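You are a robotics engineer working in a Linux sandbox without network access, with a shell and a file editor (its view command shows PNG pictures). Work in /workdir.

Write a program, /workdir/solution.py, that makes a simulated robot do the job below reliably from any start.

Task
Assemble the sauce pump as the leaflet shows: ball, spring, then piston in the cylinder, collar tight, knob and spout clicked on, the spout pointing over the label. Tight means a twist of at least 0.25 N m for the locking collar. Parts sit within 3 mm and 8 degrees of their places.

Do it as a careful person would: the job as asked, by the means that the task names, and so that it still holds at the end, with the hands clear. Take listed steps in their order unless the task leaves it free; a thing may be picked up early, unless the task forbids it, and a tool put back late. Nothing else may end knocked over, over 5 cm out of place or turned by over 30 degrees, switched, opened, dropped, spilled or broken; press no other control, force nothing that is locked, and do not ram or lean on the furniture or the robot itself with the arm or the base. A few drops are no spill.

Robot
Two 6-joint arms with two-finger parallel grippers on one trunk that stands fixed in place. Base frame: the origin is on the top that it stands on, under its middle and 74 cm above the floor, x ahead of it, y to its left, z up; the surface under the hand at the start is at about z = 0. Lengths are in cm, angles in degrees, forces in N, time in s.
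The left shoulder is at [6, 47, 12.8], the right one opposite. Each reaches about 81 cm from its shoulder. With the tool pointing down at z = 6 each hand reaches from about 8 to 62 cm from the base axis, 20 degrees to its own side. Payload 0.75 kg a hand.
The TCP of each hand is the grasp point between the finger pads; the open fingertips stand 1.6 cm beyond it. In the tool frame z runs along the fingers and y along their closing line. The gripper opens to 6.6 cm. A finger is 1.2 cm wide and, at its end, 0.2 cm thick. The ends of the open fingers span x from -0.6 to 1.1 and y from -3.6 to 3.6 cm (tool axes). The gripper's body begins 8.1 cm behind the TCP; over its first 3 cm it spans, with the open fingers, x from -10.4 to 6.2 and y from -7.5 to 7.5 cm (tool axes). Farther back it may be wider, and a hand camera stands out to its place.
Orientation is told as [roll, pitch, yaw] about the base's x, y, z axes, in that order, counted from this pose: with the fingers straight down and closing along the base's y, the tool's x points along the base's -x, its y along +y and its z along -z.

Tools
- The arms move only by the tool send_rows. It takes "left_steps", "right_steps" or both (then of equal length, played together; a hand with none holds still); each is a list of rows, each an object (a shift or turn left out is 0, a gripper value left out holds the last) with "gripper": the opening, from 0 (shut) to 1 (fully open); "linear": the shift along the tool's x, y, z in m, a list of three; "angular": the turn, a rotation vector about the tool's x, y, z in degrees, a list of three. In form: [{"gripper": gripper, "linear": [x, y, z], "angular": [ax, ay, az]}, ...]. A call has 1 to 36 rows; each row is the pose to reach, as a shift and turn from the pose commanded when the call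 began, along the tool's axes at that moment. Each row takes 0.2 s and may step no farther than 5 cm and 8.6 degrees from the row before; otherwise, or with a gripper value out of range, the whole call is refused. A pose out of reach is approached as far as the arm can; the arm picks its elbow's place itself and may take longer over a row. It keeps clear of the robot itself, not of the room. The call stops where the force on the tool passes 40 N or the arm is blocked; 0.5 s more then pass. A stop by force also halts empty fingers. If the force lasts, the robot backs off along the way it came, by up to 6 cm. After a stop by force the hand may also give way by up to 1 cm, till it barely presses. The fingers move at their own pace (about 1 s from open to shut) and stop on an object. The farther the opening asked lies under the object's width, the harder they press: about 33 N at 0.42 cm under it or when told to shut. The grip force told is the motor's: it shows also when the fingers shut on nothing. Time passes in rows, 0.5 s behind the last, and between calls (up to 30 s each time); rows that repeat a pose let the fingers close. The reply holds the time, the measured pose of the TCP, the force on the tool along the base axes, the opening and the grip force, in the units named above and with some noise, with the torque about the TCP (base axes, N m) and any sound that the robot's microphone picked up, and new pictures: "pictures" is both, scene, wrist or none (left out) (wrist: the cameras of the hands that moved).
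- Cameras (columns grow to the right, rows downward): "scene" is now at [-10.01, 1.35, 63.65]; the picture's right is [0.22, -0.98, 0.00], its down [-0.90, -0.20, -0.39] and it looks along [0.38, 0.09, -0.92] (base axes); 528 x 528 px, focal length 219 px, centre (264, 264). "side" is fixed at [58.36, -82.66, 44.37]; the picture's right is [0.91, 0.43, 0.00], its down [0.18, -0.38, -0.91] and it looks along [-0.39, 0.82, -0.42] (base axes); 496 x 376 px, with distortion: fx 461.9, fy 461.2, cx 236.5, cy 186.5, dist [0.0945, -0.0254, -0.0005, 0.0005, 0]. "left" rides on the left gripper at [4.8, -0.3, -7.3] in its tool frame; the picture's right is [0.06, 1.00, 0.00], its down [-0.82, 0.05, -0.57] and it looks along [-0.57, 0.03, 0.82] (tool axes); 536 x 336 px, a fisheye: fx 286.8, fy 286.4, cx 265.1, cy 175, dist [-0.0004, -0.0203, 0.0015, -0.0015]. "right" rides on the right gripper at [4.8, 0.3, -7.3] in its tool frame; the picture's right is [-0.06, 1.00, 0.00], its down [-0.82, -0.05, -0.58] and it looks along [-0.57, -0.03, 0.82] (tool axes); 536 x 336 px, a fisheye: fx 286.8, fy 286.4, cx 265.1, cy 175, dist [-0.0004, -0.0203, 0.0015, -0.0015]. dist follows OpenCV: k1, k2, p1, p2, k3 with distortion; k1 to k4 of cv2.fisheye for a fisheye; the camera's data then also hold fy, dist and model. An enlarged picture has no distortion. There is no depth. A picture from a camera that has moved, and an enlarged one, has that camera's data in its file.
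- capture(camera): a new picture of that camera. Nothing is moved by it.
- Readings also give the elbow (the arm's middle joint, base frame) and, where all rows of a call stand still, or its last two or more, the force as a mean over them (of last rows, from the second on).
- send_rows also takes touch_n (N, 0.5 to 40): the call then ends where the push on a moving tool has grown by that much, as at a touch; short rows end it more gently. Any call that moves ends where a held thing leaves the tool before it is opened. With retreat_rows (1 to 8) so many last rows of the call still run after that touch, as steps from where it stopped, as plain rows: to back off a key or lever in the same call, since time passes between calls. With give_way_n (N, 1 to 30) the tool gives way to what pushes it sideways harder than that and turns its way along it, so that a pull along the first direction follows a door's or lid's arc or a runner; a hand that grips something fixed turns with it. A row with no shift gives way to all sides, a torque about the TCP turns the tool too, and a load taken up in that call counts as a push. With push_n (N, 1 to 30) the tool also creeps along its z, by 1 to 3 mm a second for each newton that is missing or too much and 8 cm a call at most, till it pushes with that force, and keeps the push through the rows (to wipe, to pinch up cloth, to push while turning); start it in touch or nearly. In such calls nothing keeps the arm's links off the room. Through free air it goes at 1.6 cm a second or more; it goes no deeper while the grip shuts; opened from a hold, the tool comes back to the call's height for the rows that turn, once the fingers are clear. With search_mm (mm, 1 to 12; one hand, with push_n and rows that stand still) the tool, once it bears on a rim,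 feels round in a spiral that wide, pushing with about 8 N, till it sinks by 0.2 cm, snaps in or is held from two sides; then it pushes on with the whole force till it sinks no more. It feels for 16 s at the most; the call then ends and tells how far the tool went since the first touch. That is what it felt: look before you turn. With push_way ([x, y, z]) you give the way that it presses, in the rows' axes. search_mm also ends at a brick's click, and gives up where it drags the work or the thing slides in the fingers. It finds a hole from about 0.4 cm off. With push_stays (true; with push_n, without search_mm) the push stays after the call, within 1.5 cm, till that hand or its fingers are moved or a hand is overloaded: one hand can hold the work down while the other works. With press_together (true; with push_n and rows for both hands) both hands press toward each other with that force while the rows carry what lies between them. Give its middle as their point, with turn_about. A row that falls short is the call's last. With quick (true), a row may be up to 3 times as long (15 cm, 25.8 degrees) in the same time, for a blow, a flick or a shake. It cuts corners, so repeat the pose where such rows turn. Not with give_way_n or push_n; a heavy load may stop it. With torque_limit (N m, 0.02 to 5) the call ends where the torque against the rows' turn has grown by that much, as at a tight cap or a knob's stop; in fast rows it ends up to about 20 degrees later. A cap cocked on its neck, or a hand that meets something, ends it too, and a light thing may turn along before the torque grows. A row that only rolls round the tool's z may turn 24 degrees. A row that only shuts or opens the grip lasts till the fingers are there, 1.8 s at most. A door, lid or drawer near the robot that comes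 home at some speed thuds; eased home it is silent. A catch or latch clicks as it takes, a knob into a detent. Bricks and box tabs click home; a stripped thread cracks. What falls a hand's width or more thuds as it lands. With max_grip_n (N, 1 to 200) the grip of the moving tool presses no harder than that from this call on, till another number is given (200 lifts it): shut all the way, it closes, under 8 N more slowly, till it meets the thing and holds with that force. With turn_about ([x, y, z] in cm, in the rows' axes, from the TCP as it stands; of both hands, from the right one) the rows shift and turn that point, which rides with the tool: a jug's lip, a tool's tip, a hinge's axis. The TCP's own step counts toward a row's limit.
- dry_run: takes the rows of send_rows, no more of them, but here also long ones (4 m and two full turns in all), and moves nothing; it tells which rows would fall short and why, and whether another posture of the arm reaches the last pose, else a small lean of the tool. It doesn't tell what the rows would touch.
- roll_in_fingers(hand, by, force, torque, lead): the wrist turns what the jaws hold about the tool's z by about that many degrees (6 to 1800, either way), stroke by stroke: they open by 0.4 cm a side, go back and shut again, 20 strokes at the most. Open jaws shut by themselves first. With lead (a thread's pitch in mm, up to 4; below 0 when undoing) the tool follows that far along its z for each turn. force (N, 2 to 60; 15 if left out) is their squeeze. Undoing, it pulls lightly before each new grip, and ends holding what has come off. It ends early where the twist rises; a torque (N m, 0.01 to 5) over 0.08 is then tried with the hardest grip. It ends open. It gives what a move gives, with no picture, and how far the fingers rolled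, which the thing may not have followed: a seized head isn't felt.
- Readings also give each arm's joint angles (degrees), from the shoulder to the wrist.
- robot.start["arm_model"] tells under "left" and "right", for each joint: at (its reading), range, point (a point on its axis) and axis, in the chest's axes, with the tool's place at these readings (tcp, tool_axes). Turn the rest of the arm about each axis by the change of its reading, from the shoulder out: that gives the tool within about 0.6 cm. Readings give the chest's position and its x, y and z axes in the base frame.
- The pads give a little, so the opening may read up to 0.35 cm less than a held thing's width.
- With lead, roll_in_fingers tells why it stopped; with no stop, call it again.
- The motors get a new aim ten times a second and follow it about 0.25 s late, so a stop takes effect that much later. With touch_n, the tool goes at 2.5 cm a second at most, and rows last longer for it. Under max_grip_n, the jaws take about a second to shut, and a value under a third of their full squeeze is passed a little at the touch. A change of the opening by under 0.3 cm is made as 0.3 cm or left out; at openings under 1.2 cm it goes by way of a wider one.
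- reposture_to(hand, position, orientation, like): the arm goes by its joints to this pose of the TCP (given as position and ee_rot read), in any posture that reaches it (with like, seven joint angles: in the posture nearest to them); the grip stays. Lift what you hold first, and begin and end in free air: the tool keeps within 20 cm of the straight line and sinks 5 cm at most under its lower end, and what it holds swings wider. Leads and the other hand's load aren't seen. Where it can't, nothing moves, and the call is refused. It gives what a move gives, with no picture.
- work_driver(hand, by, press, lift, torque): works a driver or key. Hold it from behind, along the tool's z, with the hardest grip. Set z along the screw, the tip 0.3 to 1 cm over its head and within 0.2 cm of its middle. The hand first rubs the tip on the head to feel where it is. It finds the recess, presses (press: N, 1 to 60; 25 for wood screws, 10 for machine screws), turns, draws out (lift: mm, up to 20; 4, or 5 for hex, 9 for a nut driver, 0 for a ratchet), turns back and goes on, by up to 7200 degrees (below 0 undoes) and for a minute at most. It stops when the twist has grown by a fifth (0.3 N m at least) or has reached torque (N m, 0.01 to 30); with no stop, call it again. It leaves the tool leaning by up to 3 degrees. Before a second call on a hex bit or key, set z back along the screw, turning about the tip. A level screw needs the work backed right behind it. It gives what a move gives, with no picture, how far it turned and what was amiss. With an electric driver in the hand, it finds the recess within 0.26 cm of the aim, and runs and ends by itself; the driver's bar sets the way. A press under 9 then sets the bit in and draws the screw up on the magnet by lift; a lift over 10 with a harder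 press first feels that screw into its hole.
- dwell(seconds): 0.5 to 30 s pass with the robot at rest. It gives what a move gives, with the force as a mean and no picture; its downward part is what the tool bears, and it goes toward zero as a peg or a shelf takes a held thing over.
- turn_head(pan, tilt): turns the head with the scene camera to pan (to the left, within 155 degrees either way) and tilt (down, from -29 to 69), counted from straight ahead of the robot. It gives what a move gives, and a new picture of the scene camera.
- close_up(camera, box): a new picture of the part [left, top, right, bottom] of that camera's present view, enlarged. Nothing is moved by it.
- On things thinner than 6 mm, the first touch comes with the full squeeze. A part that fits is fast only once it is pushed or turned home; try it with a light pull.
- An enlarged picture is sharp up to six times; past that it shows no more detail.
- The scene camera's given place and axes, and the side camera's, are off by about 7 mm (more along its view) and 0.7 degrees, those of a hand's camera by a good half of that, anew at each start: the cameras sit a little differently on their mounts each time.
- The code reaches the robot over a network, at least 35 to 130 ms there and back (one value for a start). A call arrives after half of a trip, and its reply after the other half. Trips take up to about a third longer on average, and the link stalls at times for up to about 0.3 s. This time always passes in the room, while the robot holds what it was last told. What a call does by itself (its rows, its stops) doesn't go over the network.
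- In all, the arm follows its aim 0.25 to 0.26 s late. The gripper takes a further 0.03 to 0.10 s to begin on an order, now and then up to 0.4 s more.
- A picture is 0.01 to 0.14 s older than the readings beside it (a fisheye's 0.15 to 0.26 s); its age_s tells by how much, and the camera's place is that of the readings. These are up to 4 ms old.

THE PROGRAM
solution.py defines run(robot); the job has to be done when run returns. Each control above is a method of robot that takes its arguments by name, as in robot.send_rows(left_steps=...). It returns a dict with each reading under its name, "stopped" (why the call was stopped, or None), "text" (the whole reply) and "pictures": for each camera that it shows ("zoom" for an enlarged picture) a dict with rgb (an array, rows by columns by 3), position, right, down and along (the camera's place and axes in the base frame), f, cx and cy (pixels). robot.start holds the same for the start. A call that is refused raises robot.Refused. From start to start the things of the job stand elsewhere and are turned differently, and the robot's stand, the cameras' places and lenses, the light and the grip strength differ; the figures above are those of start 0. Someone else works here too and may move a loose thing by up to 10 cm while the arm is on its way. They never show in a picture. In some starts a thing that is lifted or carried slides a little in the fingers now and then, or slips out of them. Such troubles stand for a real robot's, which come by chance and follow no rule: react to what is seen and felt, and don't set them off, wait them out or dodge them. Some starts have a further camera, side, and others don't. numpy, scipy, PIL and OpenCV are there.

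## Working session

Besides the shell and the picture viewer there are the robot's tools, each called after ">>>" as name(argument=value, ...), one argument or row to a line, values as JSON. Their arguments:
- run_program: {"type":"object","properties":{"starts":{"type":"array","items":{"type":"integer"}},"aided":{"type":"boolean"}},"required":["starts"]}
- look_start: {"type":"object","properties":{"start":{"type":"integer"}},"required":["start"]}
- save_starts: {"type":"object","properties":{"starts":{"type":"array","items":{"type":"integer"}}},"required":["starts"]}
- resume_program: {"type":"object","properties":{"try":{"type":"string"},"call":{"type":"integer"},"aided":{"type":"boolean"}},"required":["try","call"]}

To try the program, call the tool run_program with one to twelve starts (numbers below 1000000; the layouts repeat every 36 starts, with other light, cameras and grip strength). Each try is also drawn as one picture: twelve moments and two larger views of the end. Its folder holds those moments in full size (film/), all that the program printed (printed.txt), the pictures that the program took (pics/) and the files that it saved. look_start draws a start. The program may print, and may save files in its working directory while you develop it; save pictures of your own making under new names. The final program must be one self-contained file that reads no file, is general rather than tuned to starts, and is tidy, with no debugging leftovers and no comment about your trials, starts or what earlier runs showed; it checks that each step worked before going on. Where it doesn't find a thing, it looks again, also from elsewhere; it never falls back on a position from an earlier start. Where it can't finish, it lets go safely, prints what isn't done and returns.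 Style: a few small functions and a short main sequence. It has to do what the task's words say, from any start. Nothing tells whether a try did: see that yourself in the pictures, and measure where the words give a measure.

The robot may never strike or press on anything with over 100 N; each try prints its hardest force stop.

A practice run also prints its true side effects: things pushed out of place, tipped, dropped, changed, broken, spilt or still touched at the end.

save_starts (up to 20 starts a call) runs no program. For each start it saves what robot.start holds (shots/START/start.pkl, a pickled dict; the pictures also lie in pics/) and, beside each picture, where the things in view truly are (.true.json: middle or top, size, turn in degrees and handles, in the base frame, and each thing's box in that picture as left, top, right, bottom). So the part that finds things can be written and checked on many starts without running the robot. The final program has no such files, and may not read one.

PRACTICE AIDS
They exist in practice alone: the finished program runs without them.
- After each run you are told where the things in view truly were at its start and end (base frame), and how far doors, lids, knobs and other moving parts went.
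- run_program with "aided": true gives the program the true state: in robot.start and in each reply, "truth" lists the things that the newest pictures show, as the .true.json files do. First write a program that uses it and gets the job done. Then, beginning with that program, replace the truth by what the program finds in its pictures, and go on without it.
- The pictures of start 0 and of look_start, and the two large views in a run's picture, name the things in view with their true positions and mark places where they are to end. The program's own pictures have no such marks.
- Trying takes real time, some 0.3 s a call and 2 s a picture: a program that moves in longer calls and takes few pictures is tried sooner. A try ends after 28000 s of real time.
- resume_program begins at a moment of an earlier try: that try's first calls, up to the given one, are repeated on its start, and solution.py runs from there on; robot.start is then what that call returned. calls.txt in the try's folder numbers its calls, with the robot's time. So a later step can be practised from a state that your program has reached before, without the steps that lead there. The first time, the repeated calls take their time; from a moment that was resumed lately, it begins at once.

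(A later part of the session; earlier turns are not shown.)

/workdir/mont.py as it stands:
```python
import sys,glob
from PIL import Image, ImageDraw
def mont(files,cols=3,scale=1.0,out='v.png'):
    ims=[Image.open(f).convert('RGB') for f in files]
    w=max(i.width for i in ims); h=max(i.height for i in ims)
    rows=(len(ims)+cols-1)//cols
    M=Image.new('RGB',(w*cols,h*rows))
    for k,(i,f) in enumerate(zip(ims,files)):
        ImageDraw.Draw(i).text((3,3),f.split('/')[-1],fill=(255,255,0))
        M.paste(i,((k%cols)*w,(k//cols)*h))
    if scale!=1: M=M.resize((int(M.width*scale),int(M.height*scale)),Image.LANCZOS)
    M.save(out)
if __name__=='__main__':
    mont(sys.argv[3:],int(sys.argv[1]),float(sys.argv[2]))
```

```bash
cd /workdir; grep -v "^    #" runs/025_start7/printed.txt | cut -c1-250; grep "^    #" runs/025_start7/printed.txt | tail -7| cut -c1-200; python3 mont.py 4 0.6 runs/025_start7/look00{2,3,4,5,6}.jpg $(ls runs/025_start7/pics/*.png | tail -1)
```

```text
 look0 #5 r ok hand[-0.23 -0.36  0.71  0.11 -0.62  1.28] 0.6s lid:0.88/215[-0.21 -0.13  0.15] t0/0 jar:0.00/0[-0.26 -0.26  0.13] t0/0 stand:0.95/20[-0.26 -0.26  0.08] t0/0 piston:0.65/111[-0.13 -0.15  0.17] t0/0 collar:0.75/214[-0.17 -0.2   0.13] t0/
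 look1 #16 l ok hand[ 0.08 -0.13  0.11  0.56  0.17 -0.08] 0.7s lid:0.86/216[-0.32 -0.14  0.14] t0/0 jar:0.74/8[-0.32 -0.17  0.13] t0/0 stand:0.96/49[-0.31 -0.16  0.08] t0/0 piston:0.71/95[-0.25 -0.08  0.15] t0/0 collar:0.68/287[-0.28 -0.14  0.11] t0/
== knob left tilt 20.000000000314866 -0.34 [-54.87  27.25 101.16  26.14  44.72 -74.96] 0.1779584999999999
 look2 #21 l FAIL hand[ 0.02  0.04 -0.01 -0.   -0.    0.  ] 0.2s knob:0.05/194[-7.1 -6.3  0. ] t0/0
the knob is not where it was
== knob left tilt 20.000000000314866 -0.34 [-41.85  29.59  97.46  25.77  46.64 -76.14] 0.1528372899999999
 look3 #33 l ok hand[-0.04  0.15 -0.06  0.57  0.09 -0.17] 0.2s knob:0.88/204[ 0.05 -0.05  0.  ] t0/0
 look4 #36 l ok hand[ 0.03 -0.04 -0.   -0.1  -0.1  -0.02] 0.2s knob:0.92/188[ 0.06 -0.03 -0.  ] t0/0
width 3.88 in hand [-0.13 -0.06  0.11  0.26 -0.46  0.13]
 look5 #48 l ok hand[ 0.03 -0.16  0.24 -1.06  0.07 -0.11] 0.5s piston:0.71/73[-0.16 -0.09  0.16] t0/0 cylinder:0.00/0[-0.18 -0.1   0.16] t0/0 lid:0.99/78[-0.22 -0.12  0.14] t0/0 jar:0.00/0[-0.23 -0.15  0.13] t0/0 stand:0.00/0[-0.22 -0.13  0.08] t0/0 
 look6 #57 l ok hand[ 0.14  0.08 -0.14  0.11 -0.05 -0.  ] 0.5s knob:0.91/178[-0.19 -0.12  0.15] t0/0 piston:0.73/50[-0.17 -0.03  0.18] t0/0 cylinder:0.00/0[-0.18 -0.06  0.18] t0/0 lid:0.93/66[-0.21 -0.11  0.16] t0/0 jar:0.00/0[-0.22 -0.14  0.14] t0/0
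left 0.984206582551419 62
 look7 #63 l ok hand[ 0.1   0.12 -0.11  0.08 -0.03  0.01] 0.3s knob:0.91/178[-0.24 -0.04  0.12] t1/1 lid:0.92/61[-0.28 -0.15  0.18] t0/0 jar:0.00/0[-0.29 -0.18  0.16] t0/0 stand:0.00/0[-0.28 -0.16  0.1 ] t0/0
   truth {'piston': ([18.8, -2.0, 13.9], 121.0, 1), 'knob': ([19.0, -1.9, 19.1], 59.0, 1)}
== checkpoint knob_on call 63 pics 9 clock 790.9 cpu 6
  push 3 8 [-0.12 -0.11  0.06 -0.53 -0.09  0.14] z 20.36 F [4.5, -14.0, 8.1] [6.7, -16.06, 8.99] [ 0.28 -2.63 -5.14] 2.5 None
   truth {'piston': ([18.8, -2.0, 13.9], 121.0, 1), 'knob': ([18.9, -1.9, 19.1], 59.0, 1)}
   ! 65 send_rows {'stopped': 'stopped in row 3 (left hand): it sank and bears again, or is held from two sides; the commanded pose is now the measured one', 'the left tool went since the first touch': [0.07, -0.45, -0.9]}
  push 3 3 [ 0.02 -0.48 -0.91 -1.82  0.27  0.05] z 19.45 F [0.5, 0.2, 4.9] [1.13, -3.57, 7.71] [ 0.24 -2.36 -1.57] 9.2 stopped in row 3 (left hand): it sank and bears again, or is held from two sides; the commanded pose is now the measured one
   truth {'piston': ([19.0, -2.2, 13.9], 127.0, 3), 'knob': ([19.0, -2.4, 18.2], 59.0, 2)}
  push 8 8 [-0.04  0.01 -0.03 -0.78  0.07  0.27] z 19.42 F [3.3, -8.8, 13.5] [4.16, -9.15, 13.16] [ 0.43 -5.69 -6.01] 2.2 None
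   truth {'piston': ([19.0, -2.2, 13.9], 127.0, 3), 'knob': ([18.9, -2.4, 18.2], 59.0, 3)}
  push 12 8 [-0.04 -0.01 -0.02 -0.79 -0.14  0.05] z 19.39 F [2.6, -5.4, 17.7] [3.7, -8.08, 16.42] [ 0.55 -7.99 -6.8 ] 2.2 None
   truth {'piston': ([19.0, -2.2, 13.9], 127.0, 3), 'knob': ([18.9, -2.4, 18.2], 59.0, 3)}
   ! 68 send_rows {'heard': 'snap'}
  push 16 8 [-0.08 -0.04 -0.14 -0.87 -0.08  0.16] z 19.25 F [2.8, -5.4, 21.8] [2.88, -6.12, 20.73] [  0.61 -10.05  -8.3 ] 2.1 None
   truth {'piston': ([19.0, -2.2, 13.8], 128.0, 3), 'knob': ([18.8, -2.4, 18.1], 60.0, 5)}
  push 20 8 [-0.02 -0.03 -0.02 -0.82 -0.    0.12] z 19.23 F [1.4, -3.9, 26.7] [2.73, -4.44, 25.23] [  0.14 -12.7   -9.76] 2.2 None
   truth {'piston': ([19.0, -2.3, 13.8], 128.0, 3), 'knob': ([18.8, -2.5, 18.1], 60.0, 5)}
  push 25 8 [ 0.08 -0.03 -0.05 -1.02 -0.31  0.1 ] z 19.17 F [3.4, -2.6, 32.5] [2.7, -4.34, 30.5] [  1.4  -15.84 -11.99] 2.2 None
   truth {'piston': ([19.0, -2.3, 13.8], 128.0, 3), 'knob': ([18.9, -2.6, 18.1], 60.0, 4)}
== checkpoint knob_in call 70 pics 16 clock 813.5 cpu 6
    #55 l sink rows1 miss[-0.08  0.01 -0.   -0.06 -0.01 -0.01] z21.65 F[2.4, -7.0, 6.6] tau[ 0.19 -2.37 -3.16] ask[0.09 0.09 0.33] got[-0.   -0.04  0.54] w3.88
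    #56 l sink rows1 miss[-0.07 -0.01 -0.1   0.03 -0.07  0.11] z21.30 F[1.7, -7.0, 5.7] tau[-0.13 -1.89 -2.78] ask[0.09 0.1  0.32] got[-0.04  0.04  0.59] w3.88
    #58 l move rows1 miss[-0.11 -0.05 -0.12  0.29  0.2   0.06] z20.91 F[6.3, -16.9, 4.9] tau[ 0.83 -0.73 -4.54] ask[-0.05 -0.2   0.61] got[-0.17  0.05  0.42] w3.88
    #59 l move rows1 miss[-0.07 -0.06 -0.31  0.03  0.14  0.03] z20.72 F[6.4, -19.9, 6.0] tau[ 0.53 -1.05 -5.42] ask[ 0.12 -0.25  0.19] got[ 0.05 -0.17  0.66] w3.88
    #60 l move rows1 miss[ 0.08  0.   -0.11  0.02  0.14  0.03] z20.92 F[-2.0, 0.8, -8.2] tau[-0.75  3.68  2.7 ] ask[ 0.06 -0.09 -0.48] got[ 0.21  0.02 -0.41] w3.88
    #61 l sink rows1 miss[ 0.1   0.05  0.28  0.01 -0.09 -0.19] z20.45 F[7.6, -17.9, 5.7] tau[ 1.27 -1.09 -5.15] ask[-0.15 -0.14  1.62] got[-0.03 -0.15  1.08] w3.88
    #62 l sink rows1 miss[ 0.02  0.01  0.47 -0.61 -0.14 -0.14] z20.41 F[8.0, -17.4, 8.1] tau[ 1.53 -2.36 -5.97] ask[-0.12  0.    0.98] got[-0.04 -0.41  0.82] w3.88
```

View /workdir/v.png

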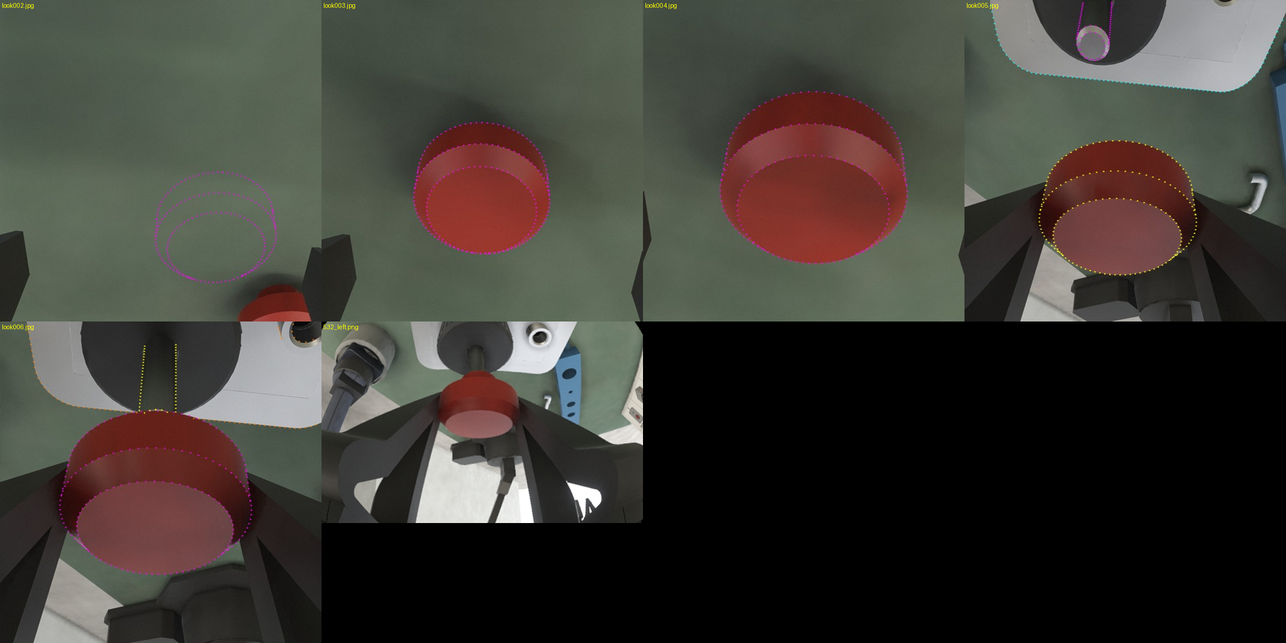

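```bash
cd /workdir && ls && wc -l src/* exp/* && cat src/00_head.py src/10_shapes.py src/15_models.py
```

```text
__pycache__
alltruth.txt
dev.py
exp
g1.py
g10.py
g11.py
g2.py
g3.py
g4.py
g5.py
g6.py
g7.py
g8.py
g9.py
geo0.pkl
geofit.py
kinfit.pkl
lib0.py
mk.sh
mont.py
mounts.pkl
p1.py
p2.py
p3.py
pics
plotlay.py
relook.py
runs
shots
solution.py
src
start0
t1.py
tr.py
v.png
v0.png
v1.png
v2.png
   82 src/00_head.py
  139 src/10_shapes.py
   45 src/15_models.py
  237 src/20_fit.py
  219 src/30_arm.py
  132 src/40_look.py
  146 src/60_steps.py
   12 exp/c1.py
   17 exp/c2.py
   11 exp/c3.py
   40 exp/common.py
   82 exp/dbg.py
   19 exp/e1.py
   36 exp/e2.py
   40 exp/e3.py
   27 exp/e4.py
   15 exp/e5.py
   22 exp/e6.py
   31 exp/kin.py
   32 exp/kin2.py
    3 exp/m1.py
   11 exp/m2.py
    7 exp/s1.py
 1405 total
"""Assemble the sauce pump: jar, lid, cylinder, ball, spring, piston, collar, knob, spout.

Every part has an edge model that is fitted to the pictures of the head and hand cameras.  The fit tells
where the part is, where the hand truly is and how the part sits in the fingers.  Lengths are in cm.
"""
import itertools

import cv2
import numpy as np
from scipy.linalg import block_diag
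from scipy.spatial import ConvexHull, cKDTree
from scipy.spatial.transform import Rotation

# ---------------------------------------------------------------- frames

UP = np.array([0.0, 0.0, 1.0])
TOOL_DOWN = np.diag([-1.0, 1.0, -1.0])


def unit(v):
    v = np.asarray(v, float)
    return v / (np.linalg.norm(v, axis=-1, keepdims=True) + 1e-12)


def turn(x=0.0, y=0.0, z=0.0):
    """Rotation matrix of a rotation vector in degrees."""
    return Rotation.from_rotvec([x, y, z], degrees=True).as_matrix()


def turn_of(R):
    return Rotation.from_matrix(R).as_rotvec(degrees=True)


def about(axis, degrees):
    """Poses turned about one of the three axes, one for each angle."""
    a, (i, j) = np.radians(degrees), ((axis + 1) % 3, (axis + 2) % 3)
    T = np.tile(np.eye(4), (*np.shape(a), 1, 1))
    T[..., i, i], T[..., i, j], T[..., j, i], T[..., j, j] = np.cos(a), -np.sin(a), np.sin(a), np.cos(a)
    return T


def frame(p=(0, 0, 0), R=None):
    T = np.eye(4)
    T[:3, 3] = p
    if R is not None:
        T[:3, :3] = R
    return T


def inv(T):
    return frame(-T[:3, :3].T @ T[:3, 3], T[:3, :3].T)


def apply(T, P):
    return np.asarray(P, float) @ T[:3, :3].T + T[:3, 3]


def nudged(T, d):
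    """T shifted by d[:3] and turned about its own origin by d[3:] (base axes, degrees)."""
    return frame(T[:3, 3] + d[:3], turn(*d[3:]) @ T[:3, :3])


def offset(A, B):
    """The nudge that takes A to B."""
    return np.r_[B[:3, 3] - A[:3, 3], turn_of(B[:3, :3] @ A[:3, :3].T)]


def raised(T, dz):
    return frame(dz * UP) @ T


def yaw_of(T):
    return np.degrees(np.arctan2(T[1, 0], T[0, 0]))


def angle(a, b):
    return np.degrees(np.arccos(np.clip(unit(a) @ unit(b), -1, 1)))


def wrap(a, period=360):
    return (a + period / 2) % period - period / 2


# ---------------------------------------------------------------- shapes


class Lathe:
    """An (r, z) profile swept round a vertical axis, or round a rectangle of half sides `core`."""
    CELL = 0.02

    def __init__(self, profile, at=(0, 0), core=(0, 0), rims=None):
        self.profile, self.at, self.core = np.array(profile, float), np.r_[at, 0.0], np.r_[core, 0.0]
        self.rims = [i for i in (range(len(profile)) if rims is None else rims) if profile[i][0] > 0]
        self.low = self.profile.min(0) - 0.1
        cells = np.rint((self.profile - self.low) / self.CELL).astype(np.int32)
        grid = cv2.fillPoly(np.zeros(cells.max(0)[::-1] + 5, np.uint8), [cells], 1)
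        if self.profile[:, 0].min() == 0:
            grid[:, :5] = grid[:, 6:7]
        self.grid = cv2.erode(grid, np.ones((3, 3), np.uint8)).astype(bool)
        half = self.core + np.array([1, 1, 0]) * self.profile[:, 0].max()
        self.box = self.at + np.array([-half + self.profile[:, 1].min() * UP, half + self.profile[:, 1].max() * UP])

    def ring(self, r, z, count):
        """Points evenly spread round the shape at one profile point, with their outward directions."""
        a = np.radians(np.concatenate([np.linspace(q, q + 90, 31) for q in range(0, 360, 90)] + [[360]]))
        corner = np.repeat([[1, 1, 0], [-1, 1, 0], [-1, -1, 0], [1, -1, 0], [1, 1, 0]], 31, 0)[:len(a)]
        P = self.at + corner * self.core + np.c_[r * np.cos(a), r * np.sin(a), np.full(len(a), z)]
        run = np.r_[0, np.cumsum(np.linalg.norm(np.diff(P, axis=0), axis=1) + 1e-9)]
        s = (np.arange(count) + 0.5) * run[-1] / count
        a = np.interp(s, run, a)
        return np.column_stack([np.interp(s, run, c) for c in P.T]), np.c_[np.cos(a), np.sin(a), 0 * a]

    def edges(self, eye, step):
        """Points and directions of the rims, and of the walls' outlines as seen from `eye`."""
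        for r, z in self.profile[self.rims]:
            P, out = self.ring(r, z, max(12, int((2 * np.pi * r + 4 * self.core.sum()) / step)))
            yield P, np.cross(UP, out)
        for (r, z), (r2, z2) in zip(self.profile, self.profile[1:]):
            if z2 - z < 0.35 or min(r, r2) == 0:
                continue
            P, out = self.ring(r, z, 360)
            facing = np.sum((out * (z2 - z) - UP * (r2 - r)) * (eye - P), 1) > 0
            share = (np.arange(n := max(2, int((z2 - z) / step))) + 0.5)[:, None] / n
            for i in np.flatnonzero(facing != np.roll(facing, 1)):
                along = out[i] * (r2 - r) + UP * (z2 - z)
                yield P[i] + share * along, np.tile(unit(along), (n, 1))

    def radius(self, P):
        return np.linalg.norm(np.maximum(np.abs(P[:, :2] - self.at[:2]) - self.core[:2], 0), axis=1)

    def holds(self, P):
        i = np.clip(np.rint((np.c_[self.radius(P), P[:, 2]] - self.low) / self.CELL), 0, np.array(self.grid.shape[::-1]) - 1)
        return self.grid[i[:, 1].astype(int), i[:, 0].astype(int)]

    def gap(self, P):
        beside, beyond = self.radius(P) - self.profile[:, 0].max(), np.maximum(self.box[0, 2] - P[:, 2], P[:, 2] - self.box[1, 2])
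        return np.where((beside > 0) & (beyond > 0), np.hypot(beside, beyond), np.maximum(beside, beyond))


class Tube:
    """A round tube along a path."""

    def __init__(self, path, radius):
        path = np.array(path, float)
        self.run = np.r_[0, np.cumsum(np.linalg.norm(np.diff(path, axis=0), axis=1))]
        self.path, self.radius = path, radius
        self.box = np.array([path.min(0) - radius, path.max(0) + radius])
        self.tree = cKDTree(self.points(0.05))

    def points(self, step):
        return np.column_stack([np.interp(np.arange(step / 2, self.run[-1], step), self.run, c) for c in self.path.T])

    def edges(self, eye, step):
        P = self.points(step)
        along = unit(np.gradient(P, axis=0))
        side = np.cross(along, unit(eye - P))
        keep = np.linalg.norm(side, axis=1) > 0.4
        for sign in (1, -1):
            yield (P + sign * self.radius * unit(side))[keep], along[keep]

    def holds(self, P):
        return np.isfinite(self.tree.query(P, distance_upper_bound=0.9 * self.radius)[0])

    def gap(self, P):
        return self.tree.query(P, distance_upper_bound=6)[0] - self.radius


class Ball:
    """A ball that stands on the origin."""

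    def __init__(self, radius):
        self.radius, self.box = radius, radius * np.array([[-1, -1, 0], [1, 1, 2]])

    def edges(self, eye, step):
        way = eye - self.radius * UP
        lean, first = self.radius / np.linalg.norm(way), unit(np.cross(way, [1, 0.01, 0]))
        a = np.arange(0, 2 * np.pi, step / self.radius / 2)[:, None]
        out = np.cos(a) * first + np.sin(a) * np.cross(unit(way), first)
        yield self.radius * (UP + lean * unit(way) + np.sqrt(1 - lean ** 2) * out), np.cross(unit(way), out)

    def holds(self, P):
        return self.gap(P) < -0.04

    def gap(self, P):
        return np.linalg.norm(P - self.radius * UP, axis=1) - self.radius


class Block:
    """The convex hull of some corners, with the edges `lines` (pairs of corners) to fit."""

    def __init__(self, corners, lines=()):
        self.corners, self.lines = np.array(corners, float), lines
        self.planes = np.unique(ConvexHull(self.corners).equations.round(5), axis=0)
        self.box = np.array([self.corners.min(0), self.corners.max(0)])

    def edges(self, eye, step):
        for i, j in self.lines:
            along = self.corners[j] - self.corners[i]
            share = (np.arange(n := max(3, int(np.linalg.norm(along) / step))) + 0.5)[:, None] / n
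            yield self.corners[i] + share * along, np.tile(unit(along), (n, 1))

    def holds(self, P):
        return self.gap(P) < -0.02

    def gap(self, P):
        return (P @ self.planes[:, :3].T + self.planes[:, 3]).max(1)


def hides(solid, P, eye, step=0.08):
    """Which of the points P the solid hides from `eye` (all in the solid's frame)."""
    way = unit(eye - P) + 1e-9
    a, b = (solid.box[0] - P) / way, (solid.box[1] - P) / way
    near = np.maximum(np.minimum(a, b).max(1), 0.05)
    far = np.minimum(np.maximum(a, b).min(1), np.linalg.norm(eye - P, axis=1))
    counts = np.maximum(np.ceil((far - near) / step), 0).astype(int)
    ray = np.repeat(np.arange(len(P)), counts)
    depth = near[ray] + step * (np.arange(len(ray)) - np.repeat(np.cumsum(counts) - counts, counts))
    hidden = np.zeros(len(P), bool)
    hidden[ray[solid.holds(P[ray] + depth[:, None] * way[ray])]] = True
    return hidden


# ---------------------------------------------------------------- the parts (origin at the foot, label toward -y)


def bent(corners, cut):
    """A path through the corners, with each bend rounded off."""
    c, t = np.array(corners, float), np.linspace(0, 1, 9)[:, None]
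    bends = [b + cut * ((1 - t) ** 2 * unit(a - b) + t ** 2 * unit(d - b)) for a, b, d in zip(c, c[1:], c[2:])]
    return np.vstack([c[:1], *bends, c[-1:]])


def box(xs, ys, zs, lines=()):
    return Block(list(itertools.product(xs, ys, zs)), lines)


def fingers(opening):
    """The fingers and their carriages, in the tool's frame."""
    c = np.array([[0.7, 0, 1.6], [0.7, 0.16, 1.6], [-0.3, 0, 1.6], [-0.3, 0.16, 1.6], [1.49, 2.01, -2.5], [-2.5, 0.6, -4.5],
                  [2.6, 0.3, -2.7], [2.0, 2.2, -2.7], [-2.5, 2.2, -4.5], [2.6, 0.6, -5.0], [2.6, 2.6, -5.0]]) + [0, opening / 2, 0]
    return [solid for side in (1, -1) for solid in (Block(c * [1, side, 1], [(1, 4), (0, 2), (2, 5)]),
                                                    box((-3, 2.2), side * (opening / 2 + np.array([0.4, 3.8])), (-8, -3.4)))]


CORE = (3.35, 5.15)
NECK, PORT = (0, 1.8), (0, -3.6)
MODELS = {
    "stand": [Lathe([(0, 0), (2.05, 0), (2.05, 8.5), (1.9, 8.5), (1.75, 8.33), (1.75, 1.5), (0, 1.5)], core=CORE, rims=[2])],
    "jar": [Lathe([(0, 0), (1.4, 0), (1.65, 0.43), (1.65, 8.6), (1.5, 8.6), (1.35, 8.45), (1.35, 0.3), (0, 0.3)], core=CORE, rims=[2, 3])],
    "lid": [Lathe([(0, 0), (1.1, 0), (1.3, 0.6), (1.85, 0.6), (1.85, 0.88), (0, 0.88)], core=CORE, rims=[4]),
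            Lathe([(1.56, 0.88), (1.87, 0.88), (1.87, 3.0), (1.8, 3.1), (1.66, 3.1), (1.56, 3.0)], at=NECK, rims=[1, 5]),
            Lathe([(0.59, 0.88), (0.99, 0.88), (0.99, 1.9), (0.69, 1.9), (0.59, 1.8)], at=PORT, rims=[1, 4])],
    "cylinder": [Lathe([(0, 0), (1.25, 0), (1.42, 0.15), (1.42, 9.62), (1.8, 9.62), (1.8, 10.8), (1.26, 10.8), (1.11, 10.64), (1.11, 1), (0, 1)],
                       rims=[2, 4, 5, 6, 7])],
    "piston": [Lathe([(0, 0), (0.9, 0), (1.05, 0.2), (1.05, 0.78), (1.05, 1.06), (1.05, 1.75), (0.49, 1.82), (0.49, 7.64), (0.38, 7.8), (0, 7.8)],
                     rims=[2, 3, 4, 5, 7, 8])],
    "spring": [Lathe([(0.83, 0.15), (0.96, 0.15), (0.96, 4.65), (0.83, 4.65)], rims=[1, 2, 3])],
    "collar": [Lathe([(2.0, 0), (2.5, 0), (2.5, 2.58), (2.31, 2.8), (0.56, 2.8), (0.56, 2.4), (2.0, 2.4)], rims=[1, 2, 3, 4])],
    "knob": [Lathe([(0, 0), (1.0, 0), (1.0, 1.3), (2.0, 1.3), (2.0, 2.3), (1.6, 2.7), (0, 2.7)], rims=[1, 3, 4, 5])],
    "ball": [Ball(0.8)],
    "spout": [Lathe([(0, 0), (0.42, 0), (0.54, 0.14), (0.54, 1.25), (0.95, 1.25), (0.95, 2.85), (0, 2.85)], rims=[2, 4, 5]),
              Tube(bent([(0, 0, 2.85), (0, 0, 6), (0, -5.88, 6), (0, -6.28, 4.1)], 1.36), 0.52)],
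    "rack": [box((15.7, 17.7), (-5, -2.5), (0, 7.5)), box((-9.9, 18.9), (-2.5, 2.5), (0, 2.2), [(1, 3), (3, 7), (7, 5), (5, 1), (0, 2), (2, 6), (6, 4), (4, 0)])]
    + [Lathe([(r, 2.2), (r + 0.02, 2.2), (r + 0.02, 2.18)], at=(x, 0), rims=[0]) for x, r in ((-5.5, 1.46), (5.6, 1.09), (11.05, 1.11), (16.6, 0.6))],
}
```

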